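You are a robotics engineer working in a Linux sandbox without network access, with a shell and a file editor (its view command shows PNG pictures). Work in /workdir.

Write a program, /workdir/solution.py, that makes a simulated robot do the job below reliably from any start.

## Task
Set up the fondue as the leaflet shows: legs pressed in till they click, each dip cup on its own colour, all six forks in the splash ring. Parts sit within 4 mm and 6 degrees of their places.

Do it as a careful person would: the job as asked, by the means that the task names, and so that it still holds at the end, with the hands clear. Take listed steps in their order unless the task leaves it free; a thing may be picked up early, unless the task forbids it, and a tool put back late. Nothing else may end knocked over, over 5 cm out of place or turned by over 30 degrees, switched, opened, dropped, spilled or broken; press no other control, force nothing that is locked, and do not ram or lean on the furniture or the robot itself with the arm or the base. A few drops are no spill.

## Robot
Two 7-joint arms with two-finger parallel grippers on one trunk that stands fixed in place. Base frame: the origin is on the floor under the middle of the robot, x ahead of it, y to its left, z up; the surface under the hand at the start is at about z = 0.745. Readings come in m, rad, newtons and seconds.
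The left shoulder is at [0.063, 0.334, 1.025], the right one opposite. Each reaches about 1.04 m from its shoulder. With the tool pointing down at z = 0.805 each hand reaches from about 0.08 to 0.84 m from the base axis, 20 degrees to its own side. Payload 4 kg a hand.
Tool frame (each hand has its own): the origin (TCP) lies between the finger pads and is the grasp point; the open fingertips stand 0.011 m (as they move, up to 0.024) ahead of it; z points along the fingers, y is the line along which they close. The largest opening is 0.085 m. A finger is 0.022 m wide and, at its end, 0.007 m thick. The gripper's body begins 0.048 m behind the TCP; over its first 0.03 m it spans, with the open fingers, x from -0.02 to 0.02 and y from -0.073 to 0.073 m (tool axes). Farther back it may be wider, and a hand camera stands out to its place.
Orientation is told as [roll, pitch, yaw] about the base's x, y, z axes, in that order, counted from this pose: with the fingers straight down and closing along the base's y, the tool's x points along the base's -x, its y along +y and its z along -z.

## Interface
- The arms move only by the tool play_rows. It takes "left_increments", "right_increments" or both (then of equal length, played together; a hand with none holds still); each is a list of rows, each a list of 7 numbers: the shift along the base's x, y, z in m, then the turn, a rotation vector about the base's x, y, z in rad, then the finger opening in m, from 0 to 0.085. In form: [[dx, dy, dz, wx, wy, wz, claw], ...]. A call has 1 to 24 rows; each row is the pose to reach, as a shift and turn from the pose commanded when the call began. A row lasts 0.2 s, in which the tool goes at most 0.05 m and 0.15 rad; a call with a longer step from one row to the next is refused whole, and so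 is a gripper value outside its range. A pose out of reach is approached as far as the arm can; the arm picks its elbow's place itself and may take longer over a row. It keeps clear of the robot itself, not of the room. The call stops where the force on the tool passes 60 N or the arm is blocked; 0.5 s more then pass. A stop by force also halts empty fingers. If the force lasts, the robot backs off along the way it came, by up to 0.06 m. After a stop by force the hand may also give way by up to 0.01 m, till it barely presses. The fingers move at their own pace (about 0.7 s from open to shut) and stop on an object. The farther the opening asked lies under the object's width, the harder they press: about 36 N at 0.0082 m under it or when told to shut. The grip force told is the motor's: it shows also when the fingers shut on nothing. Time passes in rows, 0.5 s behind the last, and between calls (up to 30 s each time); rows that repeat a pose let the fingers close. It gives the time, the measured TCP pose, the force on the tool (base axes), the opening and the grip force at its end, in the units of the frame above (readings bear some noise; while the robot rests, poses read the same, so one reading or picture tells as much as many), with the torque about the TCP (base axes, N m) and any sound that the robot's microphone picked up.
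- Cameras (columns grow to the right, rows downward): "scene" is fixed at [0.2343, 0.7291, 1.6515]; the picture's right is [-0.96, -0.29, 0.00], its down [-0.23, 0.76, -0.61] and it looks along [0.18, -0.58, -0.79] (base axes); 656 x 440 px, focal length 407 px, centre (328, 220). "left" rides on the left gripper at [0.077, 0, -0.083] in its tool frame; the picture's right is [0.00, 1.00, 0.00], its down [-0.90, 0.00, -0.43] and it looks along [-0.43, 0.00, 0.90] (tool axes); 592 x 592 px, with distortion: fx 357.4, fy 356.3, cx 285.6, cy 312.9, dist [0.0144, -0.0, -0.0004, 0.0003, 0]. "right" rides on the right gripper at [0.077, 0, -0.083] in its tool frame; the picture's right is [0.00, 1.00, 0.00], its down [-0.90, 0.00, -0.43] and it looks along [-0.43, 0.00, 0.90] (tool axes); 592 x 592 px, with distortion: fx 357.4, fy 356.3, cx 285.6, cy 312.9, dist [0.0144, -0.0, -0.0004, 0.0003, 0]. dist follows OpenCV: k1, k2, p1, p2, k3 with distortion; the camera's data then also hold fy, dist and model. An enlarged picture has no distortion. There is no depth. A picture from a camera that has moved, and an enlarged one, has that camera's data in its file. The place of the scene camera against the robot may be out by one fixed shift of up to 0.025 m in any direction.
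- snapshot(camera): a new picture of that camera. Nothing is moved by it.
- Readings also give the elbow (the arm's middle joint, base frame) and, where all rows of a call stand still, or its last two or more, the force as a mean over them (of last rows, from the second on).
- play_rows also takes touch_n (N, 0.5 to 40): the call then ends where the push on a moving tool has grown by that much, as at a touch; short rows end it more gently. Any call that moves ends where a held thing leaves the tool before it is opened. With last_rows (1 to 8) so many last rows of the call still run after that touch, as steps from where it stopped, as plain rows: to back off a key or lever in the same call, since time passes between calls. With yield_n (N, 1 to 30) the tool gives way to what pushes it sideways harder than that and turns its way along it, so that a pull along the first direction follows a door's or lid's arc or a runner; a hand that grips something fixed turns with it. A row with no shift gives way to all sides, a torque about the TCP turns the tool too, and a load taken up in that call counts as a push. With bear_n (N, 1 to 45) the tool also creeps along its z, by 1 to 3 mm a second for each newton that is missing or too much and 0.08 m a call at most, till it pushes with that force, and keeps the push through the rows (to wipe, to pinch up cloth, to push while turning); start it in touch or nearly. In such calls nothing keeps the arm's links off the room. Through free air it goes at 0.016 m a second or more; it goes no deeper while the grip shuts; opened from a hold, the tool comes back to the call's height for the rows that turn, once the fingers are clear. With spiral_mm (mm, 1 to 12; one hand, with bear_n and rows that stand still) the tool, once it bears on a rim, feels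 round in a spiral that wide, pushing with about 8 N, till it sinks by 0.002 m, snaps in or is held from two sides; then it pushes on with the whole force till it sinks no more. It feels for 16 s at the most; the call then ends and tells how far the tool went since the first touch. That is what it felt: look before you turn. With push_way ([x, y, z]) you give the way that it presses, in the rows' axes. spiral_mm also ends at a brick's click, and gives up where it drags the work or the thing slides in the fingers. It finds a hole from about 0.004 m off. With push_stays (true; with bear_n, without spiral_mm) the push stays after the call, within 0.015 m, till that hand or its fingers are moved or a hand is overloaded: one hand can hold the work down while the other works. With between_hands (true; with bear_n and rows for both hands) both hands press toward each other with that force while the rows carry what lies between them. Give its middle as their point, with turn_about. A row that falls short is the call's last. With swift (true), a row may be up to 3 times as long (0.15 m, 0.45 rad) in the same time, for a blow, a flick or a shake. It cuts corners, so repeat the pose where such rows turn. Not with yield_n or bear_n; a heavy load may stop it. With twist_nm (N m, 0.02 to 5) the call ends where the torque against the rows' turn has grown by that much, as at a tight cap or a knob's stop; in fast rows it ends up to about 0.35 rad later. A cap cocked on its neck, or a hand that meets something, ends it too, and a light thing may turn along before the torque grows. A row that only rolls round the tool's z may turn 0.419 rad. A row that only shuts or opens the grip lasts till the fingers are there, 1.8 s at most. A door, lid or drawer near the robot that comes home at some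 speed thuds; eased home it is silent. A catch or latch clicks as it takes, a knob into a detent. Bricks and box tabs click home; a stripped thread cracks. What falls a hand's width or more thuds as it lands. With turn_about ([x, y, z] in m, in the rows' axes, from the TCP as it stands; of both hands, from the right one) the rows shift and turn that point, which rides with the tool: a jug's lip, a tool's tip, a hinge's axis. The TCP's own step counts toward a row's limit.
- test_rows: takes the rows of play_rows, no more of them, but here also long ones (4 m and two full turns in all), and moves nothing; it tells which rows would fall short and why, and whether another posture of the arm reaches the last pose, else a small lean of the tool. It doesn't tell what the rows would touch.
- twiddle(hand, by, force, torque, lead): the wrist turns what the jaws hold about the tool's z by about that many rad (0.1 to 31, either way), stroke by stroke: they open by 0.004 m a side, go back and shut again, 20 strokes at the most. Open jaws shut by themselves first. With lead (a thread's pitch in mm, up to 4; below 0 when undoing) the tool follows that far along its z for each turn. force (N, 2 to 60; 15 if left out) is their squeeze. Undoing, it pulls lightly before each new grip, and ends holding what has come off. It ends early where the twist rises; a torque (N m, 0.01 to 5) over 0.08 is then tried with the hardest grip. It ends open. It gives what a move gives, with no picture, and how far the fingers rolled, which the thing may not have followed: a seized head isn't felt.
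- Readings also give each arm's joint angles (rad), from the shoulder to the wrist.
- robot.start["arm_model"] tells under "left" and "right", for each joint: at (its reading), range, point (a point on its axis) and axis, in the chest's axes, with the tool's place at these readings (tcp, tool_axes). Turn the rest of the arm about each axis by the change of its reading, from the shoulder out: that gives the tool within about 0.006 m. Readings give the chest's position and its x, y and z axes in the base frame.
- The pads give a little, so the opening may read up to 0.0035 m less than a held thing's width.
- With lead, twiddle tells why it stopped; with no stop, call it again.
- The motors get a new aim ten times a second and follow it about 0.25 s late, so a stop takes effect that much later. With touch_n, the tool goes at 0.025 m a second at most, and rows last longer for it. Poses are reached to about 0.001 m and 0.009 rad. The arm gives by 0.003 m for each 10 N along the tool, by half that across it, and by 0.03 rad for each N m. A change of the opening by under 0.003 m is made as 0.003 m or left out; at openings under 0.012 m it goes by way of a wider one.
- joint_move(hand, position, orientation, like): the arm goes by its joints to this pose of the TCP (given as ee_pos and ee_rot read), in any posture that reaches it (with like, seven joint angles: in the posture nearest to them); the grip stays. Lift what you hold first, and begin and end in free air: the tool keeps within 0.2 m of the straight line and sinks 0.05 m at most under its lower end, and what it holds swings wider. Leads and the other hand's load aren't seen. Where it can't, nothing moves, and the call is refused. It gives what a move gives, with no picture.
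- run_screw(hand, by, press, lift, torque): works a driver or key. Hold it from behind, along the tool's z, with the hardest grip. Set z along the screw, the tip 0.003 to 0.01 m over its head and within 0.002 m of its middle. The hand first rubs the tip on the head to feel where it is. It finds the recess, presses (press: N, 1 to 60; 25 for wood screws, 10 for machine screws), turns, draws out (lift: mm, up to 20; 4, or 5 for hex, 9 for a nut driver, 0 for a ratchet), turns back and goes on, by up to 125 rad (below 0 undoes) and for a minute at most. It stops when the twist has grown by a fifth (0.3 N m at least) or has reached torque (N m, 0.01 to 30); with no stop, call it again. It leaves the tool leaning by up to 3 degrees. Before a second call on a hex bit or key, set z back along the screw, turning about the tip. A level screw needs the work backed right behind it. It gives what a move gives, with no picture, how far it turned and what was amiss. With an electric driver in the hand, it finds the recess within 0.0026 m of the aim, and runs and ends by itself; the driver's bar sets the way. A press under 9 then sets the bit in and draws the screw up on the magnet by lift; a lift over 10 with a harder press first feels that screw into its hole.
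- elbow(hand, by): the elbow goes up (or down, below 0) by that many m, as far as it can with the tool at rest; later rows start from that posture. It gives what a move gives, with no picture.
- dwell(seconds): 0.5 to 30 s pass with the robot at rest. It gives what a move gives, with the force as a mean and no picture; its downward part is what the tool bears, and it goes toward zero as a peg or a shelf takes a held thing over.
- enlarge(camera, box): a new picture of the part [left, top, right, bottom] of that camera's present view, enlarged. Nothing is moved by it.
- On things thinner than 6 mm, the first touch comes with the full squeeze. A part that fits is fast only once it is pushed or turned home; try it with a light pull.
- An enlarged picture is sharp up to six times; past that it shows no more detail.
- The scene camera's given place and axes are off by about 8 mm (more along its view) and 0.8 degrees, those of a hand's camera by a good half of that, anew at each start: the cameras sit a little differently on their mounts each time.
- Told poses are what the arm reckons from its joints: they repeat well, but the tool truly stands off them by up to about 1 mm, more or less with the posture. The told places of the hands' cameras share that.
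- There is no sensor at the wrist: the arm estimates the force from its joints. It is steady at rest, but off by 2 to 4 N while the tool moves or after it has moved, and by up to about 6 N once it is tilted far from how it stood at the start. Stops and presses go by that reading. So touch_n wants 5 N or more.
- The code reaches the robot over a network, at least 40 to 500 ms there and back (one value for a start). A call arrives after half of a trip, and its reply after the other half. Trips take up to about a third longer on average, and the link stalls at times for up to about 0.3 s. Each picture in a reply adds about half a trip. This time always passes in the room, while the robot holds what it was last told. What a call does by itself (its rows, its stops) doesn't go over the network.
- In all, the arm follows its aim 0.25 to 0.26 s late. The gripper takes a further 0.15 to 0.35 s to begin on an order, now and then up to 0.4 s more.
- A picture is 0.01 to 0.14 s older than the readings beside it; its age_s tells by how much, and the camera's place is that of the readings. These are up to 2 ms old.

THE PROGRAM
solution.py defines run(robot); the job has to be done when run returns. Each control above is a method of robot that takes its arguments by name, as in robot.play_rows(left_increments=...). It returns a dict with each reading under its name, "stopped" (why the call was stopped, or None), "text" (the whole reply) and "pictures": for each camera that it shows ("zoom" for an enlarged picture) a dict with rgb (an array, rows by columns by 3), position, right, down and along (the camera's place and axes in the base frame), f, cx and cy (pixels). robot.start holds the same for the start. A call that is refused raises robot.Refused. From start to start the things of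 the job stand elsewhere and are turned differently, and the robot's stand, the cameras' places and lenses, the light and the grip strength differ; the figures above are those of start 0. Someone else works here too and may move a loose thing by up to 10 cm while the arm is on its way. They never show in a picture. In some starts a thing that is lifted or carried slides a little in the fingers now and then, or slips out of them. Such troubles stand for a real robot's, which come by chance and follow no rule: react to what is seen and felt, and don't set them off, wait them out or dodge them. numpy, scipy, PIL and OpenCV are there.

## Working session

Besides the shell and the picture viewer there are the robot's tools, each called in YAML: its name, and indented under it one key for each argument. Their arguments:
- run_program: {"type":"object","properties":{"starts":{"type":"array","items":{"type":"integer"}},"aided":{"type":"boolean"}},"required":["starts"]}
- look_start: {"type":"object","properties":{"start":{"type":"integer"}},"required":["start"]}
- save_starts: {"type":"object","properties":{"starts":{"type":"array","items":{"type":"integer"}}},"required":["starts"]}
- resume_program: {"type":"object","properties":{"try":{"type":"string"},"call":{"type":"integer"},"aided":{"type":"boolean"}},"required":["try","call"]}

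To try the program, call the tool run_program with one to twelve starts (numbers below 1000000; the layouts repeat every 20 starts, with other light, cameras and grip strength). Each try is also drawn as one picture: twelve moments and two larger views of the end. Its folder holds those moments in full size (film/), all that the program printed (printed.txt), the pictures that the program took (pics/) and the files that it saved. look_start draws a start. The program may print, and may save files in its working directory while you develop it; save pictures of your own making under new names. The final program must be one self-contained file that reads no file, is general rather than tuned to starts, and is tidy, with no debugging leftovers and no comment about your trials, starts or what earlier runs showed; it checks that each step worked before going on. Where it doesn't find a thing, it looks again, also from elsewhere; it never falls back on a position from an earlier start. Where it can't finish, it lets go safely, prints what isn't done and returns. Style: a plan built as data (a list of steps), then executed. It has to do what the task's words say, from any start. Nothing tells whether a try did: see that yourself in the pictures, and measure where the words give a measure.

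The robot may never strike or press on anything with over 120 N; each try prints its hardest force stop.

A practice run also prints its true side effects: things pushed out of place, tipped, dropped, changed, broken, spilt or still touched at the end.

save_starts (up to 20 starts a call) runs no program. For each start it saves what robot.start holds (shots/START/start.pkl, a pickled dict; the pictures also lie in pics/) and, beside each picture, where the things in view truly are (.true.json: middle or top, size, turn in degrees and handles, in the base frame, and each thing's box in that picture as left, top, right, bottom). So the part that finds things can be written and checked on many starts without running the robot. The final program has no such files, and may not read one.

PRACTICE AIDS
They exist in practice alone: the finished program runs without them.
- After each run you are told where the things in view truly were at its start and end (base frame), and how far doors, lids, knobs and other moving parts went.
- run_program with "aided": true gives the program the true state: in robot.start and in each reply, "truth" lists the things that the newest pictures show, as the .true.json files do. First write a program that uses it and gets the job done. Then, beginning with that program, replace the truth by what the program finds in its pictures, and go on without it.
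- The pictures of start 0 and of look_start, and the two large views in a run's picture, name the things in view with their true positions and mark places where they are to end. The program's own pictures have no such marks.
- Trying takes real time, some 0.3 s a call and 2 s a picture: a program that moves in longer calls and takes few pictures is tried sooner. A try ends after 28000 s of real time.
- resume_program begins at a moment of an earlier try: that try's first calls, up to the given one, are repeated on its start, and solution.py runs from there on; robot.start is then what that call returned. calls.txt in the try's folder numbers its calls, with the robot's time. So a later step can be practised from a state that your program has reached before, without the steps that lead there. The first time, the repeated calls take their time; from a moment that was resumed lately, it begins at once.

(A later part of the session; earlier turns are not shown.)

```bash
cd /workdir; cat dev/p6_room.py
```

```text
# ---------------------------------------------------------------- the plan

@dataclass(frozen=True)
class Step:
    """Put one part in its seat. Lengths are in mm."""
    name: str
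    kind: Kind
    host: str                 # the part that takes it
    level: float              # height of its foot above the table
    spots: tuple = ((0, 0),)  # where it may go, in the host's frame
    yaw: float = 0.0          # how it is turned against the board
    colour: str = ""
    clicks: bool = False

    @property
    def sort(self):
        return self.kind, self.colour


PLAN = [
    Step("burner cup", BURNER, "board", 8),
    Step("flame regulator", REGULATOR, "burner cup", 35),
    *[Step(f"leg {number}", LEG, "board", 8, tuple(LEG_SEATS), clicks=True) for number in (1, 2, 3)],
    *[Step(f"{colour} dip cup", CUP, "board", 8, tuple(CUP_SEATS), colour=colour) for colour in TINTS],
    Step("pot ring", POT_RING, "board", 76.7),
    Step("pot", POT, "pot ring", 81.8, yaw=20 * DEG),
    Step("splash ring", SPLASH_RING, "pot", 159.9),
    *[Step(f"fork {number}", FORK, "splash ring", 98.5, tuple(SLEEVES)) for number in range(1, 7)],
]


# ---------------------------------------------------------------- ways to hold a part

@dataclass
class Grasp:
    pose: np.ndarray  # of the tool in the part's frame
    width: float      # of the part between the pads
    opening: float    # of the fingers before and after
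    cost: float = 0.0

    @property
    def hand(self):
        return hand_points(self.opening)


@dataclass
class Move:
    """A part, who takes it and how, and where it is set down."""
    cost: float = np.inf
    thing: Thing = None
    arm: Arm = None
    grasp: Grasp = None
    goal: np.ndarray = None
    to_seat: bool = False


def hover_height(kind):
    return kind.entry * MM + 0.025


def look_height(kind):
    return kind.top - kind.grip[0] * MM + 0.04


def lift_height(thing):
    return 0.08 if thing.fallen else max(thing.kind.top + 0.02, 0.06)


def tool_on(contact, axes, width, depth):
    """The tool's pose with its fingertips that deep past the contact point."""
    return frame(contact - axes[:, 2] * (fingertip(width) - depth), axes)


def usual_grasps(kind):
    """The grasps from above on a standing part, with the pads on its grip."""
    grasps, width = [], kind.width * MM
    leans = DEG * np.array([0, 10, -10, 20, -20, 30])
    bearings = DEG * np.array(kind.bearings if kind.folds else [0])
    for lean, bearing, flip in product(leans, bearings, (1, -1) if kind.wall else (1,)):
        contact = MM * np.array([kind.wall * np.cos(bearing), kind.wall * np.sin(bearing), np.mean(kind.grip)])
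        depth = (np.ptp(kind.grip) / 2 * MM - 0.011 * abs(np.sin(lean))) / np.cos(lean)
        tool = tool_on(contact, hand_axes(bearing + flip * np.pi / 2, lean), width, depth)
        handle_out_of_sight = 1 - np.cos(yaw_of(tool)) if kind.folds == 1 else 0
        grasps.append(Grasp(tool, width, width + 0.02, abs(lean) * (8 if kind.wall else 2.5) + handle_out_of_sight))
    return grasps


def rescue_grasps(kind, holds):
    """The grasps across a round part's axis from any direction, for one that has fallen or is hemmed in."""
    grasps = []
    leans, depths, slacks = DEG * np.arange(0, 360, 15), MM * np.array([9, 5, 1, -3.5]), MM * np.array([7, 3])
    for (rank, (level, width)), lean, depth, slack in product(enumerate(MM * np.array(holds)), leans, depths, slacks):
        bite = depth * abs(np.sin(lean)) + 0.011 * abs(np.cos(lean))
        if bite > 4 * MM:
            tool = tool_on(level * UP, hand_axes(0, lean), width, depth)
            cost = 0.5 * rank + 150 * (9 * MM - depth) + 400 * (7 * MM - slack)
            grasps.append(Grasp(tool, width, max(width, kind.width * MM) + 2 * slack, cost))
    return grasps


def end_grasps(kind):
    """The grasps by both ends, for a leg that lies too close to something for a finger to get between."""
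    grasps = []
    for way, lean, aside in product((1, -1), DEG * np.array([0, 15, -15]), MM * np.array([0, 5, -5])):
        axes = turn((0, np.pi / 2, 0)) @ hand_axes(way * np.pi / 2, lean)
        tool = tool_on(np.array([0, aside, kind.top / 2]), axes, kind.top, 4.5 * MM - 0.011 * abs(np.sin(lean)))
        grasps.append(Grasp(tool, kind.top, WIDEST, 3 + 200 * abs(aside)))
    return grasps


# ---------------------------------------------------------------- what stands where

WALL_BESIDE_BOARD = 0.58
TRUNK_FRONT = 0.12
REACH_ACROSS = 0.27  # how far past the board's middle a hand stays clear of the other arm
ABOVE_ALL = TABLE + 0.36
AT_SEAT = 0.02
MOUTH_DEPTH = 8.5 * MM
PLAY = 0.6 * MM
FAR_TURNED = 4 * DEG


class Room:
    """The board with what has been put on it, the loose parts and what else is in the way."""

    def __init__(self, board):
        self.board = Thing(BOARD, board)
        self.placed = {"board": self.board}
        self.loose, self.holders, self.seat_colours = [], [], {}
        self.tried = []  # the arms and tool poses with which the present step has been tried
        x, self.middle = board[:2, 3]
        self.wall = self.middle - WALL_BESIDE_BOARD
        self.table = (x - 0.24, x + 0.46, self.wall, self.middle + 0.64)
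        self.leaflet = upright(x + 0.27, self.middle, TABLE)

    @property
    def things(self):
        return [*self.placed.values(), *self.loose]

    def known_blocks(self):
        """Convex blocks round the leaflet and the parts that are accounted for."""
        leaflet = [(x, y, z) for x, z in ((0.006, 0.01), (0.155, 0.27), (0.17, 0.01)) for y in (-0.215, 0.215)]
        return [block for thing in self.things for block in thing.blocks()] + [carry(self.leaflet, leaflet)]

    def move_board(self, pose):
        change = pose @ inverse(self.board.pose)
        for thing in self.placed.values():
            thing.pose = change @ thing.pose

    def seat(self, step, spot):
        """Where a part goes. The play in the stack on the board's middle is used to keep it centred."""
        host, board = self.placed[step.host].pose, self.board.pose
        centring = 0 if any(spot) else np.clip((board - host)[:2, 3] / 2, -PLAY, PLAY)
        base = upright(*host[:2, 3] + centring, TABLE, yaw_of(host if any(spot) else board))
        return base @ upright(*MM * np.array([*spot, step.level]), step.yaw)

    def seats(self, step):
        return [self.seat(step, spot) for spot in step.spots if self.seat_colours.get(spot, "") == step.colour]

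    def seat_near(self, step, pose):
        return min(self.seats(step), key=lambda seat: gap(seat, pose))

    def free_seats(self, step):
        taken = [other.pose for other in self.placed.values() if other.kind is step.kind]
        return [seat for seat in self.seats(step) if all(gap(seat, pose) > AT_SEAT for pose in taken)]

    def seats_for(self, step, thing):
        """The free seat that the thing is in already, then the farthest, so that the way to the others stays open."""
        return sorted(self.free_seats(step), key=lambda seat: (gap(seat, thing.pose) > AT_SEAT, -gap(seat, thing.pose)))

    def sits_right(self, step, thing):
        """Whether the thing is well within the task's limits of one of the step's seats."""
        kind, seat = thing.kind, self.seat_near(step, thing.pose)
        off = np.linalg.norm(carry(thing.pose - seat, (0, 0, kind.top / 2)))
        turned = abs(wrap(yaw_of(thing.pose) - yaw_of(seat), 2 * np.pi / kind.folds)) if kind.folds else 0
        return off < kind.leeway * MM and max(turned, tilt_of(thing.pose)) < FAR_TURNED

    def settle(self, step, thing):
        self.loose.remove(thing)
        self.placed[step.name] = thing

    def missing(self):
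        """How many parts of each sort are still needed and not accounted for."""
        needed = Counter(step.sort for step in PLAN if step.name not in self.placed)
        return needed - Counter(thing.sort for thing in self.loose)

    def note_holders(self):
        """Legs and forks that stand in a row tell where their rack and their block are."""
        for thing, other in permutations(self.loose, 2):
            in_row = thing.kind is other.kind and 0.04 < gap(thing.pose, other.pose) < 0.055
            if in_row and thing.kind.holder and not self.in_holder(thing):
                dx, dy, _ = other.middle - thing.middle
                top = TABLE + thing.kind.holder * MM
                self.holders.append(Footprint(*thing.pose[:2, 3], np.arctan2(dy, dx), 0.023, 0.023, 0.002, top))

    def in_holder(self, thing):
        return any(np.linalg.norm(thing.pose[:2, 3] - holder[:2]) < 4 * MM for holder in self.holders)

    def obstacles(self, but=None):
        board = Footprint(*self.board.pose[:2, 3], yaw_of(self.board.pose), 0.148, 0.086, 0.012, TABLE + BOARD_TOP * MM)
        parts = [footprint for thing in self.things if thing is not but for footprint in thing.footprints()]
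        return np.array([board, *self.holders, *parts])

    def clearances(self, points, obstacles):
        """How far each point stays from the obstacles, the leaflet, the wall and the robot's trunk."""
        x, y, yaw, half_length, half_width, radius, top = obstacles.T
        dx, dy, cos, sin = points[:, :1] - x, points[:, 1:2] - y, np.cos(yaw), np.sin(yaw)
        along, across = np.abs(dx * cos + dy * sin) - half_length, np.abs(dy * cos - dx * sin) - half_width
        beside = np.where(np.minimum(along, across) > 0, np.hypot(along, across), np.maximum(along, across)) - radius
        x, y, z = carry(inverse(self.leaflet), points).T
        leaflet = np.max([z * np.sin(30 * DEG) - x * np.cos(30 * DEG), np.abs(y) - 0.215, z - 0.27], 0)
        return np.min([np.maximum(beside, points[:, 2:] - top).min(1, initial=1.0), leaflet,
                       points[:, 1] - self.wall, points[:, 0] - TRUNK_FRONT], 0)

    def clearance(self, points, obstacles):
        return self.clearances(points, obstacles).min()

    def room_for(self, arm, tool, points, obstacles):
        """How far the points, which ride with the tool, and the low end of the forearm stay from everything."""
        forearm = arm.forearm(tool)
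        rooms = self.clearances(forearm[forearm[:, 2] < ABOVE_ALL], obstacles) - ARM_RADIUS
        return rooms.min(initial=self.clearance(carry(tool, points), obstacles))

    def way_out(self, thing):
        """The poses that a part passes before it is lifted: one that leans in a hole is stood up in it."""
        if thing.kind.holder and thing.fallen and tilt_of(thing.pose) < 45 * DEG:
            axis = carry(thing.pose, np.arange(0, thing.kind.top, MM)[:, None] * UP)
            sunk = axis[self.clearances(axis, self.obstacles(but=thing)) < -MOUTH_DEPTH]
            if len(sunk):
                return [thing.pose, upright(*sunk[-1, :2], thing.pose[2, 3], yaw_of(thing.pose))]
        return [thing.pose]

    def within_side(self, arm, points):
        return (arm.side * (self.middle - points[..., 1])).max() < REACH_ACROSS

    def awkwardness(self, arm, tool, rise, hand, obstacles):
        """The cost of coming down from rise above to this pose; infinite if it cannot be done."""
        level = carry(tool, hand)[:, 2].min()
        if tool[2, 2] > -0.45 or abs(tool[2, 1]) > 0.3 or level < TABLE + MM:
            return np.inf
        ease = min(arm.ease(tool), arm.ease(raised(tool, rise)))
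        if ease < 0 or not self.within_side(arm, carry(tool, [(0, 0, 0), (0, 0, -WRIST)])):
            return np.inf
        room = self.room_for(arm, tool, hand, obstacles[obstacles[:, -1] > level - 0.7 * MM])
        repeats = sum(likeness(tool, before) for used, before in self.tried if used is arm)
        if room < 0.7 * MM or repeats > 2.7:
            return np.inf
        crossing = max(0, -arm.side * tool[1, 3] - 0.1)
        roll = abs(arm.posture(tool)[6] - arm.posture(arm.aim)[6])
        return (8 * max(0, 1 - room / 0.02) ** 2 + 1.5 * max(0, 1 - ease / 0.3) ** 2 + 12 * crossing + 0.25 * roll
                + 15 * abs(tool[2, 1]) + 6 * max(0, tool[2, 2] + 0.7) + 1.5 * repeats)

    def best_goal(self, arm, kind, grasp, goals, obstacles):
        """The handiest of the goals (each a cost and a pose) for a part that is held so, with its whole cost."""
        best = np.inf, None
        for cost, goal in goals:
            if cost < best[0]:
                cost += self.awkwardness(arm, goal @ grasp.pose, hover_height(kind), grasp.hand, obstacles)
                best = (cost, goal) if cost < best[0] else best
        return best

    def best_move(self, arms, thing, grasps, rolls, goals, obstacles):
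        """The cheapest move to one of the goals. Each grasp may be turned by the rolls."""
        picks, way_out = [], self.way_out(thing)
        for (index, grasp), roll, arm in product(enumerate(grasps), rolls, arms):
            tool = thing.pose @ roll @ grasp.pose
            if tool[2, 2] < 0 and abs(tool[2, 1]) < 0.3:
                cost = sum(self.awkwardness(arm, pose @ roll @ grasp.pose, lift_height(thing), grasp.hand, obstacles)
                           for pose in way_out)
                picks.append((grasp.cost + cost, index, arm, roll))
        best, ends = Move(), {}
        for cost, index, arm, roll in sorted(picks, key=lambda pick: pick[0]):
            if cost >= best.cost:
                break
            grasp = grasps[index]
            if (index, arm) not in ends:
                ends[index, arm] = self.best_goal(arm, thing.kind, grasp, goals, obstacles)
            more, goal = ends[index, arm]
            if cost + more < best.cost:
                best = Move(cost + more, thing, arm, replace(grasp, pose=roll @ grasp.pose), goal @ inverse(roll))
        return best

    def move_to_seat(self, arms, thing, seats, obstacles):
        """The best move straight into a seat. Of the parts that have fallen, only legs and forks can make it."""
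        kind = thing.kind
        goals = [(20 * rank, seat @ turned) for rank, seat in enumerate(seats) for turned in turns(kind.folds or 24)]
        if thing.fallen:
            grasps = rescue_grasps(kind, kind.holds[:1]) if kind.holder else []
        else:
            grasps = usual_grasps(kind)
        move = self.best_move(arms, thing, grasps, turns(1 if kind.folds else 24), goals, obstacles)
        return replace(move, to_seat=True)

    def move_to_open(self, arms, thing, seats, obstacles):
        """The best move to an open spot: to stand the part up there, or else to lay it ready for that."""
        kind = thing.kind
        grasps = rescue_grasps(kind, kind.holds) + (end_grasps(kind) if kind is LEG else [])

        def onward(thing, spot):
            if kind.holder:
                return self.move_to_seat(arms, thing, seats, obstacles)
            standing = [(0, upright(*spot, TABLE) @ turned) for turned in turns(12)]
            return self.best_move(arms, thing, grasps, turns(24), standing, obstacles)

        for spot in self.open_spots(thing, obstacles):
            move = Move() if kind.holder else onward(thing, spot)
            if move.cost == np.inf:
                lying = []
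                for yaw in DEG * np.arange(0, 360, 45):
                    pose = tipped(kind, (*spot, 0), yaw, kind.lies_at * DEG)
                    pose = raised(pose, TABLE - lowest(kind, pose))
                    cost = onward(Thing(kind, pose), spot).cost
                    lying += [(cost, pose @ turned) for turned in turns(2)]
                move = self.best_move(arms, thing, grasps, turns(72), lying, obstacles)
            if move.cost < np.inf:
                return move
        return Move()

    def open_spots(self, thing, obstacles):
        """The three best places on the bare table: with room round them, in easy reach and near the thing."""
        near_edge = self.table[0] + 0.04
        x, y = np.mgrid[near_edge + 0.1:0.72:0.02, self.wall + 0.18:self.middle + 0.52:0.02]
        points = np.stack([x.ravel(), y.ravel(), np.full(x.size, TABLE)], 1)
        room = self.clearances(points, obstacles + Footprint(0, 0, 0, 0, 0, 0, top=1)).reshape(x.shape)
        score = np.minimum(room, 0.12) - 0.05 * np.hypot(x - thing.middle[0], y - thing.middle[1]) - 0.1 * abs(x - 0.48)
        peaks = np.flatnonzero((score == maximum_filter(score, 7)) & (room > thing.kind.radius + 0.03))
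        return points[peaks[np.argsort(-score.ravel()[peaks])[:3]], :2]

    def route(self, arm, goal, points):
        """Two poses, above the hand and above the goal, between which the points pass over everything."""
        obstacles = self.obstacles()

        def room(poses):
            return min(self.room_for(arm, pose, points, obstacles) for pose in poses)

        ends, routes = (arm.aim, goal), []
        for level in TABLE + np.arange(0.10, 0.46, 0.02):
            tops = [arm.within_reach(raised(end, max(0, level - carry(end, points)[:, 2].min()))) for end in ends]
            if all(top is not None for top in tops):
                spare = min(room(arm.swing_path(*tops)) - min(0.03, room(tops) if level > TABLE + 0.3 else 1), *[
                    room(np.linspace(end, top, 8)) - min(0.03, room([end])) + 2 * MM for end, top in zip(ends, tops)])
                if spare >= 0:
                    return tops
                routes.append((spare, tops))
        spare, tops = max(routes, key=lambda route: route[0], default=(-1, None))
        if spare < -0.02:
            raise Failed("there is no free way for the hand")
        return tops
```

```bash
cd /workdir; cat dev/p1_base.py dev/p3_see.py
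```

```text
"""Set up the fondue set as its leaflet shows.

The hand cameras are first calibrated on the board and the table is surveyed. Each part
is then found by fitting its known edges to the pictures, measured again in the hand,
lowered into its seat by feel and checked by eye.
"""
from collections import Counter, namedtuple
from copy import copy
from dataclasses import dataclass, field, replace
from functools import lru_cache
from itertools import permutations, product

import cv2
import numpy as np
from numpy.linalg import inv as inverse
from scipy.ndimage import gaussian_filter, maximum_filter
from scipy.optimize import least_squares
from scipy.spatial.transform import Rotation

MM = 0.001
DEG = np.pi / 180
UP = np.array([0.0, 0.0, 1.0])
TABLE = 0.745


class Failed(Exception):
    """A step did not work out."""


# ---------------------------------------------------------------- poses (4 x 4 matrices)

def frame(position=(0, 0, 0), axes=np.eye(3)):
    pose = np.eye(4)
    pose[:3, :3], pose[:3, 3] = axes, position
    return pose


def turn(vector):
    return Rotation.from_rotvec(vector).as_matrix()


def upright(x, y, z, yaw=0.0):
    c, s = np.cos(yaw), np.sin(yaw)
    return frame((x, y, z), [[c, -s, 0], [s, c, 0], [0, 0, 1]])


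def raised(pose, height):
    return frame((0, 0, height)) @ pose


def carry(pose, points):
    return np.asarray(points) @ pose[:3, :3].T + pose[:3, 3]


def nudge(pose, change, pivot):
    """Shift a pose by change[:3] and turn it by change[3:] about the pivot frame's origin and axes."""
    return pivot @ frame(change[:3], turn(change[3:])) @ inverse(pivot) @ pose


def difference(pose, start):
    """The shift and the rotation vector that lead from start to pose."""
    return pose[:3, 3] - start[:3, 3], Rotation.from_matrix(pose[:3, :3] @ start[:3, :3].T).as_rotvec()


def gap(a, b):
    return np.linalg.norm(a[:2, 3] - b[:2, 3])


def likeness(a, b):
    """1 for equal poses, down to 0 for poses that are 0.1 m or about 1 rad apart."""
    return max(0, 1 - np.abs((a - b) * (1, 1, 1, 10)).max())


def yaw_of(pose):
    return np.arctan2(pose[1, 0], pose[0, 0])


def tilt_of(pose):
    return np.arccos(np.clip(pose[2, 2], -1, 1))


def wrap(angle, period=2 * np.pi):
    return (angle + period / 2) % period - period / 2


def unit(vectors):
    return vectors / np.maximum(np.linalg.norm(vectors, axis=-1, keepdims=True), 1e-12)


def around(count, radius, first=0.0):
    angles = first + 2 * np.pi * np.arange(count) / count
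    return list(zip(radius * np.cos(angles), radius * np.sin(angles)))


def turns(count):
    return [upright(0, 0, 0, 2 * np.pi * index / count) for index in range(count)]


# ---------------------------------------------------------------- the hand

FINGERS_DOWN = np.diag([-1.0, 1.0, -1.0])
CAMERA = frame((0.077, 0, -0.083), unit(np.array([[0, 1, 0], [-0.903, 0, -0.43], [-0.43, 0, 0.903]])).T)
WIDEST = 0.085


def hand_axes(yaw, lean=0.0):
    """Fingers down, turned by yaw, then leant about their closing line toward the camera's side."""
    return turn(yaw * UP) @ turn((0, -lean, 0)) @ FINGERS_DOWN


def fingertip(opening):
    """How far the fingertips stand ahead of the TCP: they swing on links."""
    link = 0.0575
    return link * np.sqrt(1 - (opening / 2 / link - 0.1) ** 2) - 0.0332


def finger_blocks(opening):
    """Convex blocks round the two fingers and their links, as points in the tool frame."""
    pad, tip = opening / 2, fingertip(opening)
    finger = [(0.011, pad, pad + 0.007, tip), (0.011, pad, pad + 0.012, tip - 0.008),
              (0.011, pad, pad + 0.016, tip - 0.022), (0.011, pad, pad + 0.019, tip - 0.038)]
    links = [(0.014, pad + 0.006, pad + 0.022, tip - 0.028), (0.020, pad, pad + 0.036, tip - 0.048),
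             (0.020, 0.004, 0.070, -0.066)]
    return [np.array([(sx * x, side * y, z) for x, inner, outer, z in slices
                      for y in (inner, outer) for sx in (-1, 0, 1)])
            for slices in (finger, links) for side in (-1, 1)]


@lru_cache(maxsize=None)
def hand_points(opening):
    """Points on and between the fingers, and on the gripper's body, the wrist and the camera."""
    between = [(x, 0, fingertip(opening) - back) for x in (-0.011, 0.011) for back in (0, 0.02, 0.04)]
    body = [(x, y, z) for z in np.arange(-0.08, -0.35, -0.03) for x, y in around(8, 0.045)]
    camera = [(x, y, z) for x, z in ((0.058, -0.072), (0.092, -0.062), (0.105, -0.09)) for y in (-0.02, 0, 0.02)]
    return np.vstack(finger_blocks(opening) + [between, body, camera])


# ---------------------------------------------------------------- seeing

FULL = 10000
FAINT_MARKS = 0.1


class View:
    """A picture from a hand's camera, with the pose of that hand."""

    def __init__(self, picture, tool, mount, opening):
        self.picture, self.tool, self.camera = picture, tool, tool @ mount
        self.focal = np.array([picture["f"], picture.get("fy", picture["f"])])
        self.centre = np.array([picture["cx"], picture["cy"]])
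        image = picture["rgb"].astype(np.float32)
        self.size = image.shape[1::-1]
        if "dist" in picture:
            lens = np.array([[self.focal[0], 0, self.centre[0]], [0, self.focal[1], self.centre[1]], [0, 0, 1]])
            maps = cv2.initUndistortRectifyMap(lens, np.asarray(picture["dist"]), None, lens, self.size, cv2.CV_32FC1)
            image = cv2.remap(image, *maps, cv2.INTER_CUBIC, borderMode=cv2.BORDER_REPLICATE)
        self.image = cv2.GaussianBlur(image, (0, 0), 0.7)
        self.faint = 2.0 + 0.035 * float(np.percentile(self.image, 70))
        self.clear = np.ones(image.shape[:2], np.uint8)
        self.hide([carry(tool, block) for block in finger_blocks(opening)])

    def project(self, points, pose=np.eye(4)):
        seen = carry(inverse(self.camera) @ pose, points)
        return self.centre + self.focal * seen[..., :2] / np.maximum(seen[..., 2:], 0.01)

    def pixel_size(self, point):
        return max(carry(inverse(self.camera), point)[2], 0.05) / self.focal[0]

    def hull(self, block):
        return cv2.convexHull(np.clip(self.project(block), -9999, 9999).astype(np.int32))

    def hide(self, blocks):
        """Leave out what lies behind these convex blocks."""
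        self.slopes = {}
        for hull in map(self.hull, blocks):
            cv2.fillConvexPoly(self.clear, hull, 0)
            cv2.polylines(self.clear, [hull], True, 0, 7)

    def without(self, blocks):
        view = copy(self)
        view.clear = self.clear.copy()
        view.hide(blocks)
        return view

    @staticmethod
    def sample(image, pixels):
        return cv2.remap(image, pixels.astype(np.float32), None, cv2.INTER_LINEAR)

    def shows(self, pixels):
        return self.sample(self.clear, pixels.reshape(1, -1, 2)).reshape(pixels.shape[:-1]) > 0

    def colours(self, points):
        """The colours at those of the points that are in sight."""
        pixels = self.project(points).reshape(-1, 2)
        return self.sample(self.image, pixels[None])[0][self.shows(pixels)]

    def slope(self, blur):
        """The edges' direction as a doubled angle, near FULL in length where they are plain, and the mask."""
        if blur not in self.slopes:
            smooth = cv2.GaussianBlur(self.image, (0, 0), blur)
            scale = 2.5 * np.hypot(blur, 1) / 8
            dx, dy = (cv2.Sobel(smooth, cv2.CV_32F, *order, scale=scale) for order in ((1, 0), (0, 1)))
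            xx, yy, xy = (dx * dx).mean(2), (dy * dy).mean(2), (dx * dy).mean(2)
            weight = self.clear / (xx + yy + (2 * self.faint) ** 2)
            self.slopes[blur] = (FULL * np.dstack([(yy - xx) * weight, -2 * xy * weight, self.clear])).astype(np.int16)
        return self.slopes[blur]

    def match(self, shape, poses, slack, density=0.5):
        """How well the shape's edges lie on edges of the picture, and how much of it shows, at each pose."""
        poses = (inverse(self.camera) @ poses).astype(np.float32)
        depth = np.clip(np.median(poses[:, 2, 3]), 0.08, 0.6)
        slope = self.slope(2 ** (np.clip(round(1.5 * np.log2(slack * self.focal[0] / depth)), -1, 6) / 1.5))
        score, share = np.zeros((2, len(poses)))
        for first in range(0, len(poses), 2000):
            chunk = slice(first, first + 2000)
            axes, origins = poses[chunk, :3, :3].transpose(0, 2, 1), poses[chunk, None, :3, 3]
            points, ways = shape.outline(-(origins @ poses[chunk, :3, :3])[:, 0], density)
            points, ways = points.astype(np.float32) @ axes + origins, ways.astype(np.float32) @ axes
            rays = points[..., :2] / np.maximum(points[..., 2:], 0.01)
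            du, dv = np.moveaxis(ways[..., :2] - rays * ways[..., 2:], -1, 0)
            found = self.sample(slope, self.centre + self.focal * rays)
            agree = (found[..., 0] * (du * du - dv * dv) + found[..., 1] * 2 * du * dv) / (du * du + dv * dv + 1e-9)
            score[chunk], share[chunk] = agree.mean(1), (found[..., 2] * (du != 0)).mean(1)
        return score / FULL, share / FULL

    def edges(self, shape, pose, reach):
        """Look for an edge across each point of the shape's outline, within reach (m) of it.

        Gives the points in sight, the edges' pixels and normals, and which of them are plain.
        """
        points, ways = (part[0] for part in shape.outline(carry(inverse(pose), self.camera[:3, 3])))
        pixels = self.project(points, pose)
        along = unit(self.project(points + 1e-4 * ways, pose) - pixels)
        across = along[:, ::-1] * (1, -1)
        span = np.ceil(2 * max(1.0, reach / self.pixel_size(carry(pose, points.mean(0))))) / 2
        steps = np.arange(-span - 1, span + 1.1, 0.5)
        line = pixels[:, None] + across[:, None] * steps[:, None]
        profile = np.mean([self.sample(self.image, line + side * along[:, None]) for side in (-1.2, 0, 1.2)], 0)
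        change = np.sqrt(np.mean((profile[:, 2:] - profile[:, :-2]) ** 2, 2))
        before, middle, after = change[:, :-2], change[:, 1:-1], change[:, 2:]
        peaks = middle * (middle >= before) * (middle >= after) / (1 + (steps[2:-2] / span) ** 2)
        rows, best = np.arange(len(points)), peaks.argmax(1)
        before, middle, after = before[rows, best], middle[rows, best], after[rows, best]
        offset = steps[best + 2] + 0.25 * (before - after) / np.minimum(before - 2 * middle + after, -1e-6)
        plain = (peaks[rows, best] > 0) & (middle > 0.3 * self.faint)
        shown = self.shows(line[:, [0, -1]]).all(1) & ways.any(1)
        return points[shown], (pixels + across * offset[:, None])[shown], across[shown], plain[shown]


def matches(views, shape, poses, slack, density=0.5):
    """The mean agreement over all that the views show of the shape, at each pose."""
    score, share = np.sum([view.match(shape, poses, slack, density) for view in views], 0)
    return score / np.maximum(share, 0.6)


def adjust(views, shape, pose_at, spread, reaches):
    """Find the numbers x that lay the shape, at pose_at(x), on the edges in the views.

    spread tells how far from zero each number is expected to lie. Gives x and the share of
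    the outline in sight that lies on an edge.
    """
    x, spread = np.zeros(len(spread)), np.asarray(spread, float)
    for reach in reaches:
        pose = pose_at(x)
        sights = [(view, *view.edges(shape, pose, reach)) for view in views]
        if sum(plain.sum() for *_, plain in sights) < 12:
            return x, 0.0
        fine = np.concatenate([np.full(plain.sum(), max(0.35, 0.25 * reach / view.pixel_size(pose[:3, 3])))
                               for view, *_, plain in sights])

        def misses(x):
            pose = pose_at(x)
            return np.concatenate([((view.project(points, pose) - found) * across).sum(1)[plain]
                                   for view, points, found, across, plain in sights]) / fine

        start, miss = x, misses(x)
        slopes = np.array([(misses(x + 1e-5 * step) - miss) * 1e5 for step in np.eye(len(x))]).T * spread
        for _ in range(6):
            weighted = slopes.T * 0.25 / (1 + (miss + slopes @ ((x - start) / spread)) ** 2)
            x = start - spread * np.linalg.solve(weighted @ slopes + np.eye(len(x)), weighted @ miss + start / spread)
    return x, float((np.abs(misses(x)) < 2).sum() / max(sum(len(plain) for *_, plain in sights), 30))


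def fit(views, shape, pose, spread, pivot=None, reaches=(1.2 * MM, 0.7 * MM, 0.4 * MM, 0.4 * MM)):
    """Refine a pose by shifts and turns in the pivot frame. Gives it with its support."""
    pivot = frame(pose[:3, 3]) if pivot is None else pivot
    change, support = adjust(views, shape, lambda x: nudge(pose, x, pivot), spread, reaches)
    return nudge(pose, change, pivot), support


def better_fit(views, shape, expected, found, *limits):
    """The fit that starts from the expected pose, unless the one from the found pose is plainly better."""
    first, second = (fit(views, shape, start, *limits) for start in (expected, found))
    return second if second[1] > first[1] + 0.05 else first


def variants(pose, pivot, spans, steps):
    """The pose nudged by every point of a grid: plus and minus spans, in steps."""
    ticks = [step * np.arange(-round(span / step), round(span / step) + 1) for span, step in zip(spans, steps)]
    changes = np.stack(np.meshgrid(*ticks, indexing="ij"), -1).reshape(-1, 6)
    moves = np.tile(np.eye(4), (len(changes), 1, 1))
    moves[:, :3, :3], moves[:, :3, 3] = turn(changes[:, 3:]), changes[:, :3]
    return pivot @ moves @ (inverse(pivot) @ pose)


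def best_near(views, shape, pose, spans, steps, pivot=None):
    poses = variants(pose, frame(pose[:3, 3]) if pivot is None else pivot, spans, steps)
    scores = matches(views, shape, poses, 0.6 * steps[0])
    return poses[scores.argmax()], scores.max()


def slide_to(views, shape, pose, span, step):
    return best_near(views, shape, pose, (span, span, 0, 0, 0, 0), (step, step, 1, 1, 1, 1))


def turn_to(views, kind, pose, span, slack):
    """The pose turned so that its marks fit best; unchanged if no turn is plainly better."""
    marks = kind.shape.marks
    turned, score = best_near(views, marks, pose, (0, 0, 0, 0, 0, span), (slack, 1, 1, 1, 1, slack / kind.radius))
    return turned if score > max(FAINT_MARKS, matches(views, marks, pose[None], 0.6 * slack)[0] + 0.03) else pose


def likely_places(views, shape, box, level, count):
    """The upright poses in the box (x0, x1, y0, y1) where a round shape matches best."""
    step = 3 * MM
    x, y = np.meshgrid(np.arange(box[0], box[1], step), np.arange(box[2], box[3], step), indexing="ij")
    poses = np.tile(upright(0, 0, level), (x.size, 1, 1))
    poses[:, 0, 3], poses[:, 1, 3] = x.ravel(), y.ravel()
    score, share = np.zeros((2, x.size))
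    middle = shape.outline(UP)[0].mean((0, 1))
    for view in views:
        places = poses[:, :3, 3] + middle
        pixels = view.project(places)
        steep = unit(view.camera[:3, 3] - places)[:, 2] > 0.55
        near = steep & (np.abs(pixels - np.divide(view.size, 2)) < np.multiply(view.size, 0.52)).all(1)
        if near.any():
            more, shown = view.match(shape, poses[near], 0.5 * step, 0.3)
            score[near] += more
            share[near] += shown
    score = (score / (share + 0.3)).reshape(x.shape)
    peaks = np.flatnonzero((score == maximum_filter(score, 9)) & (score > 0.1))
    return poses[peaks[np.argsort(-score.ravel()[peaks])[:count]]]
```

```bash
cd /workdir; cat dev/p4_arm.py dev/p5_find.py dev/p5b_stray.py
```

```text
# ---------------------------------------------------------------- the arms

UPPER_ARM, FOREARM, WRIST = 0.4208, 0.3143, 0.3095
ARM_RADIUS = 0.05
EASY_JOINTS = np.array([(-2.0, 2.0), (-0.7, 1.8), (-1, 1), (0.3, 2.48), (-1.9, 1.9), (0.15, 1.98), (-2.8, 2.9)])
HALF_TURN = np.diag([-1.0, -1.0, 1.0])


def spin_and_bend(spin, bend):
    cs, ss, cb, sb = np.cos(spin), np.sin(spin), np.cos(bend), np.sin(bend)
    return np.array([[cs * cb, -ss, cs * sb], [ss * cb, cs, ss * sb], [-sb, 0, cb]])


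class Arm:
    """One arm with its gripper and camera. side is 1 for the left one and -1 for the right."""

    def __init__(self, robot, readings, name, side):
        self.robot, self.readings, self.name, self.side = robot, readings, name, side
        self.shoulder = np.array([0.06, 0.33 * side, 1.025])
        self.error = np.zeros(3)  # how far the tool stands from where the arm reckons it to be
        self.aim, self.opening, self.mount = self.pose, WIDEST, CAMERA

    @property
    def pose(self):
        axes = Rotation.from_euler("xyz", self.readings[self.name + "_ee_rot"]).as_matrix()
        return frame(self.readings[self.name + "_ee_pos"] + self.error, axes @ FINGERS_DOWN)

    @property
    def width(self):
        return self.readings[self.name + "_gripper_width"]

    @property
    def stopped(self):
        return bool(self.readings["stopped"])

    @property
    def heard_click(self):
        return "snap" in self.readings["text"]

    @property
    def felt_slip(self):
        return "left the tool" in self.readings["text"]

    def posture(self, pose):
        """The joint angles that reach the pose with the elbow straight up, clear of the wall."""
        x, y, z = pose[:3, 3] - WRIST * pose[:3, 2] - self.shoulder
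        heading = np.arctan2(y, x)
        bend = (x * x + y * y + z * z - UPPER_ARM ** 2 - FOREARM ** 2) / (2 * UPPER_ARM * FOREARM)
        elbow = np.arccos(np.clip(bend, -1, 1))
        lift = np.arctan2(np.hypot(x, y), z) - np.arctan2(FOREARM * np.sin(elbow), UPPER_ARM + FOREARM * np.cos(elbow))
        wrist = spin_and_bend(heading, lift + elbow).T @ pose[:3, :3] @ HALF_TURN
        return np.array([-self.side * heading, lift, 0, elbow, self.side * np.arctan2(wrist[1, 2], wrist[0, 2]),
                         np.arccos(np.clip(wrist[2, 2], -1, 1)), self.side * np.arctan2(wrist[2, 1], -wrist[2, 0])])

    def tool_at(self, joints):
        upper = spin_and_bend(-self.side * joints[0], joints[1])
        fore = upper @ spin_and_bend(0, joints[3])
        axes = fore @ spin_and_bend(self.side * joints[4], joints[5]) @ spin_and_bend(self.side * joints[6] + np.pi, 0)
        return frame(self.shoulder + UPPER_ARM * upper[:, 2] + FOREARM * fore[:, 2] + WRIST * axes[:, 2], axes)

    def forearm(self, pose):
        """Points along the forearm, from the wrist to the elbow, with the tool at the pose."""
        spin, lift = self.posture(pose)[:2]
        elbow = self.shoulder + UPPER_ARM * spin_and_bend(-self.side * spin, lift)[:, 2]
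        return np.linspace(pose[:3, 3] - WRIST * pose[:3, 2], elbow, 12)

    def ease(self, pose):
        """How far (rad) the joints stay from their limits at the pose; below 0 if it is out of reach."""
        joints = self.posture(pose)
        return min((joints - EASY_JOINTS[:, 0]).min(), (EASY_JOINTS[:, 1] - joints).min())

    def within_reach(self, pose):
        """The pose, moved toward or away from the shoulder and if need be leant less, till the arm reaches it."""
        outward, righting = unit((pose[:3, 3] - self.shoulder) * (1, 1, 0)), np.cross(UP, pose[:3, 2])
        changes = product(np.arange(-0.3, 0.15, 0.01), np.linspace(0, 1, 7))
        for shift, share in sorted(changes, key=lambda change: abs(change[0]) + 0.3 * change[1]):
            changed = frame(pose[:3, 3] + shift * outward, turn(share * righting) @ pose[:3, :3])
            if self.ease(changed) >= 0:
                return changed
        return None

    def facing(self, x, y, z, twist=0.4, back=0.0):
        """A pose with the fingers down, turned by twist from the one whose camera looks along the arm."""
        heading = np.arctan2(y - self.shoulder[1], x - self.shoulder[0])
        return self.within_reach(frame((x, y, z), hand_axes(heading + self.side * twist)) @ frame((back, 0, 0)))

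    def swing_path(self, start, goal):
        first, last = self.posture(start), self.posture(goal)
        return [self.tool_at(joints) for joints in np.linspace(first, last, 3 + int(np.abs(last - first).max() / 0.05))]

    def swing(self, goal, splits=2):
        """Go to the goal by the joints; in halves if that is refused, and at last in a straight line."""
        angles = Rotation.from_matrix(goal[:3, :3] @ FINGERS_DOWN).as_euler("xyz")
        try:
            self.readings.update(self.robot.joint_move(
                hand=self.name, position=(goal[:3, 3] - self.error).tolist(), orientation=angles.tolist(),
                like=self.posture(goal).tolist()))
        except self.robot.Refused:
            halfway = self.tool_at((self.posture(self.aim) + self.posture(goal)) / 2)
            return all(self.swing(pose, splits - 1) for pose in (halfway, goal)) if splits else self.move(goal)
        return self.arrived(goal)

    def move(self, goal, step=0.04, **feel):
        """Go straight to the goal in rows of that length. Tells whether it got there."""
        shift, rotation = difference(goal, self.aim)
        count = int(np.ceil(max(np.linalg.norm(shift) / step, np.linalg.norm(rotation) / 0.1, 1)))
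        for done in range(0, count, 24):
            rows = [[*(shift * row / count), *(rotation * row / count), self.opening]
                    for row in range(1, min(count - done, 24) + 1)]
            self.readings.update(self.robot.play_rows(**{self.name + "_increments": np.array(rows).tolist()}, **feel))
            if self.stopped:
                break
        return self.arrived(goal)

    def arrived(self, goal):
        there = not self.stopped and np.linalg.norm(self.pose[:3, 3] - goal[:3, 3]) < 4 * MM
        self.aim = goal if there else self.pose
        return there

    def feel_in(self):
        """From a touch on the rim, feel round for the way in."""
        self.readings.update(self.robot.play_rows(**{self.name + "_increments": [[0, 0, 0, 0, 0, 0, self.opening]] * 4},
                                                  bear_n=10, spiral_mm=4, push_way=[0, 0, -1]))
        self.aim = self.pose

    def grip(self, opening):
        self.opening = min(opening, WIDEST)
        self.move(self.aim)

    def release(self, opening):
        """Open the fingers; the arm then stays where it is, however hard it pressed."""
        self.grip(opening)
        self.aim = self.pose

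    def view_of(self, picture):
        """The hand's place is told best by the arm, its axes by the picture."""
        left, _, right = np.linalg.svd(np.array([picture["right"], picture["down"], picture["along"]]).T)
        return View(picture, frame(self.pose[:3, 3], left @ right @ CAMERA[:3, :3].T), self.mount, self.width)

    def look(self):
        return self.view_of(self.robot.snapshot(camera=self.name)["pictures"][self.name])

    def look_closely(self, view, points):
        """An enlarged view of the points, given the plain view from where the hand stands."""
        pixels = np.clip(view.project(points), 0, view.size)
        side = int(np.clip(np.ptp(pixels, axis=0).max() + 24, 100, min(view.size)))
        corner = np.clip((pixels.min(0) + pixels.max(0) - side) / 2, 0, np.subtract(view.size, side)).astype(int)
        box = [*corner.tolist(), *(corner + side).tolist()]
        return self.view_of(self.robot.enlarge(camera=self.name, box=box)["pictures"]["zoom"])


# ---------------------------------------------------------------- finding things

SURE = 0.35
AHEAD = (0.15, 0.85, -0.45, 0.55)
ON_TABLE = (3 * MM, 3 * MM, 1e-5, 1e-5, 1e-5, 0.03)
ANY_WAY = (4 * MM, 4 * MM, 6 * MM, 0.012, 0.012, 0.02)
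TINTS = {"white": (-0.15, 0.27), "blue": (-0.45, 0.65), "yellow": (0.05, -0.55), "green": (-0.52, -0.14)}
WIDE_REACHES = (3 * MM, 2 * MM, 1.5 * MM, 1 * MM, 0.7 * MM, 0.5 * MM)

# An obstacle from above: a rectangle that is widened all round by the radius, and the height of its top.
Footprint = namedtuple("Footprint", "x y yaw half_length half_width radius top")


@dataclass(eq=False)
class Thing:
    kind: Kind
    pose: np.ndarray
    colour: str = ""
    sureness: float = 1.0

    @property
    def sort(self):
        return self.kind, self.colour

    @property
    def middle(self):
        return (self.pose @ self.kind.middle)[:3, 3]

    @property
    def fallen(self):
        return tilt_of(self.pose) > 10 * DEG

    def blocks(self):
        return [carry(self.pose, block) for block in self.kind.blocks()]

    def blocks_before(self, points, eye):
        """Those of its blocks that stand between the eye and some of the points."""
        x, y, z = carry(inverse(self.pose), np.linspace(points, eye, 100)).transpose(2, 0, 1) / MM
        return [block for block, (cx, cy, radius, bottom, top) in zip(self.blocks(), self.kind.bulk)
                if ((np.hypot(x - cx, y - cy) < radius - 1.5) & (bottom + 1.5 < z) & (z < top - 1.5)).any()]

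    def footprints(self):
        bearing, slant = np.arctan2(self.pose[1, 2], self.pose[0, 2]), np.sin(tilt_of(self.pose))
        for x, y, radius, bottom, top in MM * np.array(self.kind.bulk).reshape(-1, 5):
            ends = carry(self.pose, [(x, y, bottom), (x, y, top)])
            yield Footprint(*ends[:, :2].mean(0), bearing, slant * (top - bottom) / 2, 0, radius,
                            ends[:, 2].max() + slant * radius)


def apparent_board(view, guess):
    """Where the board seems to stand in a view whose camera may sit some millimetres off."""
    pose, _ = best_near([view], BOARD.shape, guess, (15 * MM, 15 * MM, 12 * MM, 0, 0, 0.03),
                        (3 * MM, 3 * MM, 4 * MM, 1, 1, 0.015))
    return fit([view], BOARD.shape, pose, ANY_WAY, reaches=WIDE_REACHES)


def find_board(view):
    """The board's pose, from any two of its cup hollows; None if the view does not show it."""
    places = [pose[:2, 3] for pose in likely_places([view], HOLLOW, AHEAD, TABLE, 16)]
    guesses = []
    for (first, second), (seat, other) in product(permutations(places, 2), permutations(MM * np.array(CUP_SEATS), 2)):
        if abs(np.linalg.norm(second - first) / np.linalg.norm(other - seat) - 1) < 0.07:
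            yaw = np.arctan2(*(second - first)[::-1]) - np.arctan2(*(other - seat)[::-1])
            guesses.append(upright(*(first + second) / 2, TABLE, yaw) @ upright(*-(seat + other) / 2, 0))
    if not guesses:
        return None
    best = guesses[matches([view], BOARD.shape, np.array(guesses), 3 * MM).argmax()]
    pose, support = apparent_board(view, best)
    ways_round = np.array([pose, pose @ upright(0, 0, 0, np.pi)])
    pose = ways_round[matches([view], BOARD.shape, ways_round, 0.7 * MM, 1.0).argmax()]
    return upright(*pose[:2, 3], TABLE, yaw_of(pose)) if support > 0.5 else None


def calibrate(views, board):
    """The camera's true place on the hand and the board's pose, from views of the board."""
    outline = BOARD.shape.outline(UP, 0.3)[0][0]
    sights = []
    for view in views:
        pose, support = apparent_board(view, board)
        pixels = view.project(outline, pose)
        shown = view.shows(pixels)
        if support > 0.5 and shown.mean() > 0.3:
            sights.append((view, outline[shown], pixels[shown]))
    if len(sights) < 3:
        raise Failed("the board showed in too few views to calibrate the camera")
    spread = np.array([5 * MM, 5 * MM, 8 * MM, 0.01, 0.01, 0.01, 0.05, 0.05, 0.2])

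    def solved(x):
        return CAMERA @ frame(x[:3], turn(x[3:6])), board @ upright(*x[6:8], 0, x[8])

    def misses(x):
        mount, pose = solved(x)
        return np.concatenate([x / spread] + [
            (view.project(points, view.camera @ inverse(view.tool @ mount) @ pose) - pixels).ravel() / 2
            for view, points, pixels in sights])

    return solved(least_squares(misses, np.zeros(9), x_scale=spread, loss="soft_l1").x)


def find_leaflet(views, board):
    beyond = upright(board[0, 3] + 0.33, board[1, 3] + 0.02, TABLE)
    pose, _ = best_near(views, LEAFLET, beyond, (0.12, 0.15, 0, 0, 0, 0.1), (6 * MM, 10 * MM, 1, 1, 1, 0.025))
    return fit(views, LEAFLET, pose, ON_TABLE, reaches=(5 * MM, *WIDE_REACHES[:3]))[0]


def wood_round(place):
    return np.array([(*(place[:2] + spot), TABLE) for far in (0.05, 0.08, 0.11) for spot in around(24, far)])


def tint(views, pose, radius, height):
    """The colour on a circle (mm) against the wood round about: redness, blueness and lightness."""
    circle = carry(pose, MM * np.array([(x, y, height) for x, y in around(24, radius)]))
    samples = [(view.colours(circle), view.colours(wood_round(pose[:3, 3]))) for view in views]
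    ratios = [np.log((np.median(own, 0) + 4) / (np.median(beside, 0) + 4))
              for own, beside in samples if len(own) > 12 and len(beside) > 24]
    red, green, blue = np.median(ratios, 0) if ratios else (0, 0, 0)
    return np.array([red - green, blue - green, green])


def colour_of(shade):
    return min(TINTS, key=lambda name: np.linalg.norm(shade[:2] - TINTS[name]))


def agreement(views, shape, pose, slack=0.5 * MM):
    """How well the edges in sight agree with the shape, and how many times over it is in sight."""
    score, share = np.sum([view.match(shape, pose[None], slack, 1.0) for view in views], 0)[:, 0]
    return score / max(share, 0.05), share


def sureness_of(views, kind, pose, support):
    """From 0 to 1: how plainly the views show the part at this pose."""
    quality, share = agreement(views, kind.shape, pose)
    return (support + quality * min(1, share / 0.6)) / 2


def turned_so(views, kind, pose):
    """Whether the views show the part turned about its axis as the pose says."""
    return not kind.folds or matches(views, kind.shape.marks, pose[None], MM, 1.0)[0] > FAINT_MARKS


def locate(views, kind, pose, span, twist=0.0):
    """Find a standing part within span (m) and twist (rad) of a pose. Gives its pose and how sure that is."""
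    step = max(span / 6, 0.5 * MM)
    pose, _ = slide_to(views, kind.shape.round if twist > 0.2 else kind.shape, pose, span, step)
    if kind.folds and twist:
        pose = turn_to(views, kind, pose, min(twist, np.pi / kind.folds), MM)
    pose, support = fit(views, kind.shape, pose, ON_TABLE[:5] + (0.03 if kind.folds else 1e-5,))
    return pose, sureness_of(views, kind, pose, support)


def recognise(views, wanted, box, known):
    """The wanted parts (how many of each sort) that stand in the box, apart from the known things."""
    guesses = []
    for kind, count in Counter(kind for kind, _ in wanted.elements()).items():
        for pose in likely_places(views, kind.shape.round, box, TABLE + kind.level * MM, count + 8):
            seeing = [view for view in views if view.match(kind.shape, pose[None], MM)[1][0] > 0.3]
            if seeing:
                pose, sureness = locate(seeing, kind, pose, 3 * MM, np.pi)
                sureness *= 1 if len(seeing) > 1 else 0.65
                shade = tint(seeing, pose, *kind.skin)
                if sureness > SURE and turned_so(seeing, kind, pose) and (shade[2] < -0.6 or not kind.dark):
                    guesses.append(Thing(kind, pose, colour_of(shade) if kind is CUP else "", sureness))
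    found = []
    for thing in sorted(guesses, key=lambda thing: -thing.sureness):
        apart = all(gap(thing.pose, other.pose) > thing.kind.core + other.kind.core - 4 * MM for other in found + known)
        if apart and sum(other.sort == thing.sort for other in found) < wanted[thing.sort]:
            found.append(thing)
    return found


# ---------------------------------------------------------------- finding a part that has fallen

# The search for its pose narrows in rounds: slack (mm), poses kept, tries round each.
SEARCH_ROUNDS = ((3, 320, 80), (2.5, 80, 80), (2, 24, 150), (1.5, 12, 250), (1, 8, 400), (0.7, 4, 500))


def painted(view, sort, wood):
    """A mask of the pixels that have the colour of this sort of part, given points on the bare wood."""
    kind, colour = sort
    bare = view.colours(wood)
    if not len(bare):
        return np.zeros_like(view.clear)
    red, green, blue = np.moveaxis(np.log((view.image.clip(0) + 4) / (np.median(bare, 0) + 4)), 2, 0)
    tints = {**TINTS, "wood": (0, 0)}
    nearest = np.argmin([np.hypot(red - green - a, blue - green - b) for a, b in tints.values()], 0)
    named = {name: nearest == index for index, name in enumerate(tints)}
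    black = (named["wood"] | named["white"]) & (green < -0.75)
    return view.clear * (black if kind.dark else named[colour or "white"] & ~black)


def coloured_places(views, sort, box, count):
    """The points over the box (x0, x1, y0, y1) where the views agree on a lump of the part's colour and size."""
    step, size = 4 * MM, min(sort[0].core, 0.02)
    grid = np.moveaxis(np.mgrid[box[0]:box[1]:step, box[2]:box[3]:step, TABLE - step:TABLE + 0.125:step], 0, -1)
    seen, hits = np.zeros((2, *grid.shape[:3]), np.float32)
    for view in views:
        mask = painted(view, sort, grid[::5, ::5, 1])
        for level in range(2, grid.shape[2]):
            pixels = view.project(grid[:, :, level])
            seen[:, :, level] += view.sample(view.clear, pixels)
            hits[:, :, level] += view.sample(mask, pixels)
    solid = (hits / (seen + 0.7)) ** 3
    score = gaussian_filter(solid, 0.6 * size / step) - gaussian_filter(solid, 1.5 * size / step)
    peaks = np.flatnonzero(score == maximum_filter(score, 15))
    return list(grid.reshape(-1, 3)[peaks[np.argsort(-score.ravel()[peaks])[:count]]])


def tipped(kind, middle, yaw, tilt):
    """The part's pose with its middle at that point, tilted toward the yaw."""
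    return upright(*middle, yaw) @ frame(axes=turn((0, tilt, 0))) @ inverse(kind.middle)


def lowest(kind, poses):
    """The height of the part's lowest point."""
    slant = np.hypot(poses[..., 0, 2], poses[..., 1, 2])
    levels = [z * poses[..., 2, 2] - radius * slant for _, _, z, radius, _ in kind.all_round.circles]
    return poses[..., 2, 3] + MM * np.min(levels, 0)


def evidence(views, masks, kind, poses, slack):
    """How much speaks for each pose: edges where the part has them, and its colour in between."""
    _, _, radius, bottom, top = kind.bulk[0]
    levels = np.linspace(bottom + 4, top - 4, 5)
    body = MM * np.array([(x, y, z) for z in levels for x, y in around(4, 0.7 * radius, z)])
    body = body @ poses[:, :3, :3].transpose(0, 2, 1) + poses[:, None, :3, 3]
    total = np.zeros(len(poses))
    for view, mask in zip(views, masks):
        score, share = view.match(kind.all_round, poses, slack, 0.35)
        pixels = view.project(body)
        coloured = view.sample(mask, pixels) - 0.6 * view.sample(view.clear, pixels)
        total += score - 0.25 * share + 0.4 * coloured.mean(1)
    return total


def contrast(views, masks, kind, pose):
    """How much more of the part's colour lies within its outline than just round it."""
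    margin = 0.15 * kind.core / MM
    total = seen = 0.0
    for view, mask in zip(views, masks):
        outer, inner = (view.hull(carry(pose, kind.blocks(extra)[0])) for extra in (margin + 5, -margin))
        zones = cv2.fillConvexPoly(cv2.fillConvexPoly(np.zeros_like(mask), outer, 1), inner, 2) * view.clear
        share = min(1, (zones == 2).sum() / max(cv2.contourArea(inner), 1))
        if share > 0.1 and (zones == 1).any():
            total += share * (mask[zones == 2].mean() - mask[zones == 1].mean())
            seen += share
    return max(total, 0) / max(seen, 1.5)


def however_it_lies(views, sort, place):
    """The part of this sort in the pose that best explains what the views show round a place."""
    kind, colour = sort
    nearby = place + 0.03 * np.array([*np.eye(3), *-np.eye(3)])
    views = [view for view in views if view.shows(view.project(nearby)).any()]
    masks = [painted(view, sort, wood_round(place)) for view in views]
    middle, lever = kind.middle, max(kind.core, np.ptp(kind.bulk[0][3:]) / 2 * MM)
    end_over_end = middle @ frame(axes=turn((np.pi, 0, 0))) @ inverse(middle)
    random = np.random.default_rng(0)
    poses = np.array([tipped(kind, place, yaw * DEG, tilt * DEG)
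                      for tilt in (0, 30, 60, 83, 90, 120, 150, 180) for yaw in range(0, 360, 9)])
    for number, (slack, keep, count) in enumerate(SEARCH_ROUNDS):
        if number == 3:
            poses = np.vstack([poses[:keep // 2], poses[:keep // 2] @ end_over_end])
        spread = slack * MM * (1 if number else 2.5) * np.array([1, 1, np.sqrt(lever / kind.core)])
        jolts = np.tile(np.eye(4), (count, 1, 1))
        jolts[1:, :3, :3] = turn(random.normal(0, 0.6 * slack * MM / lever, (count - 1, 3)))
        jolts[1:, :3, 3] = random.normal(0, spread, (count - 1, 3))
        tries = poses[:keep, None] @ middle @ jolts @ inverse(middle)
        tries[..., 2, 3] += np.maximum(0, TABLE - lowest(kind, tries))
        scores = evidence(views, masks, kind, tries.reshape(-1, 4, 4), slack * MM).reshape(keep, count)
        poses = tries[np.arange(keep), scores.argmax(1)][np.argsort(-scores.max(1))]
    pose, support = fit(views, kind.all_round, poses[0], (2 * MM, 2 * MM, 2 * MM, 0.05, 0.05, 1e-5), poses[0] @ middle)
    pose = tipped(kind, (pose @ middle)[:3, 3], np.arctan2(pose[1, 2], pose[0, 2]), tilt_of(pose))
    return Thing(kind, pose, colour, np.sqrt(support * contrast(views, masks, kind, pose)))
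```

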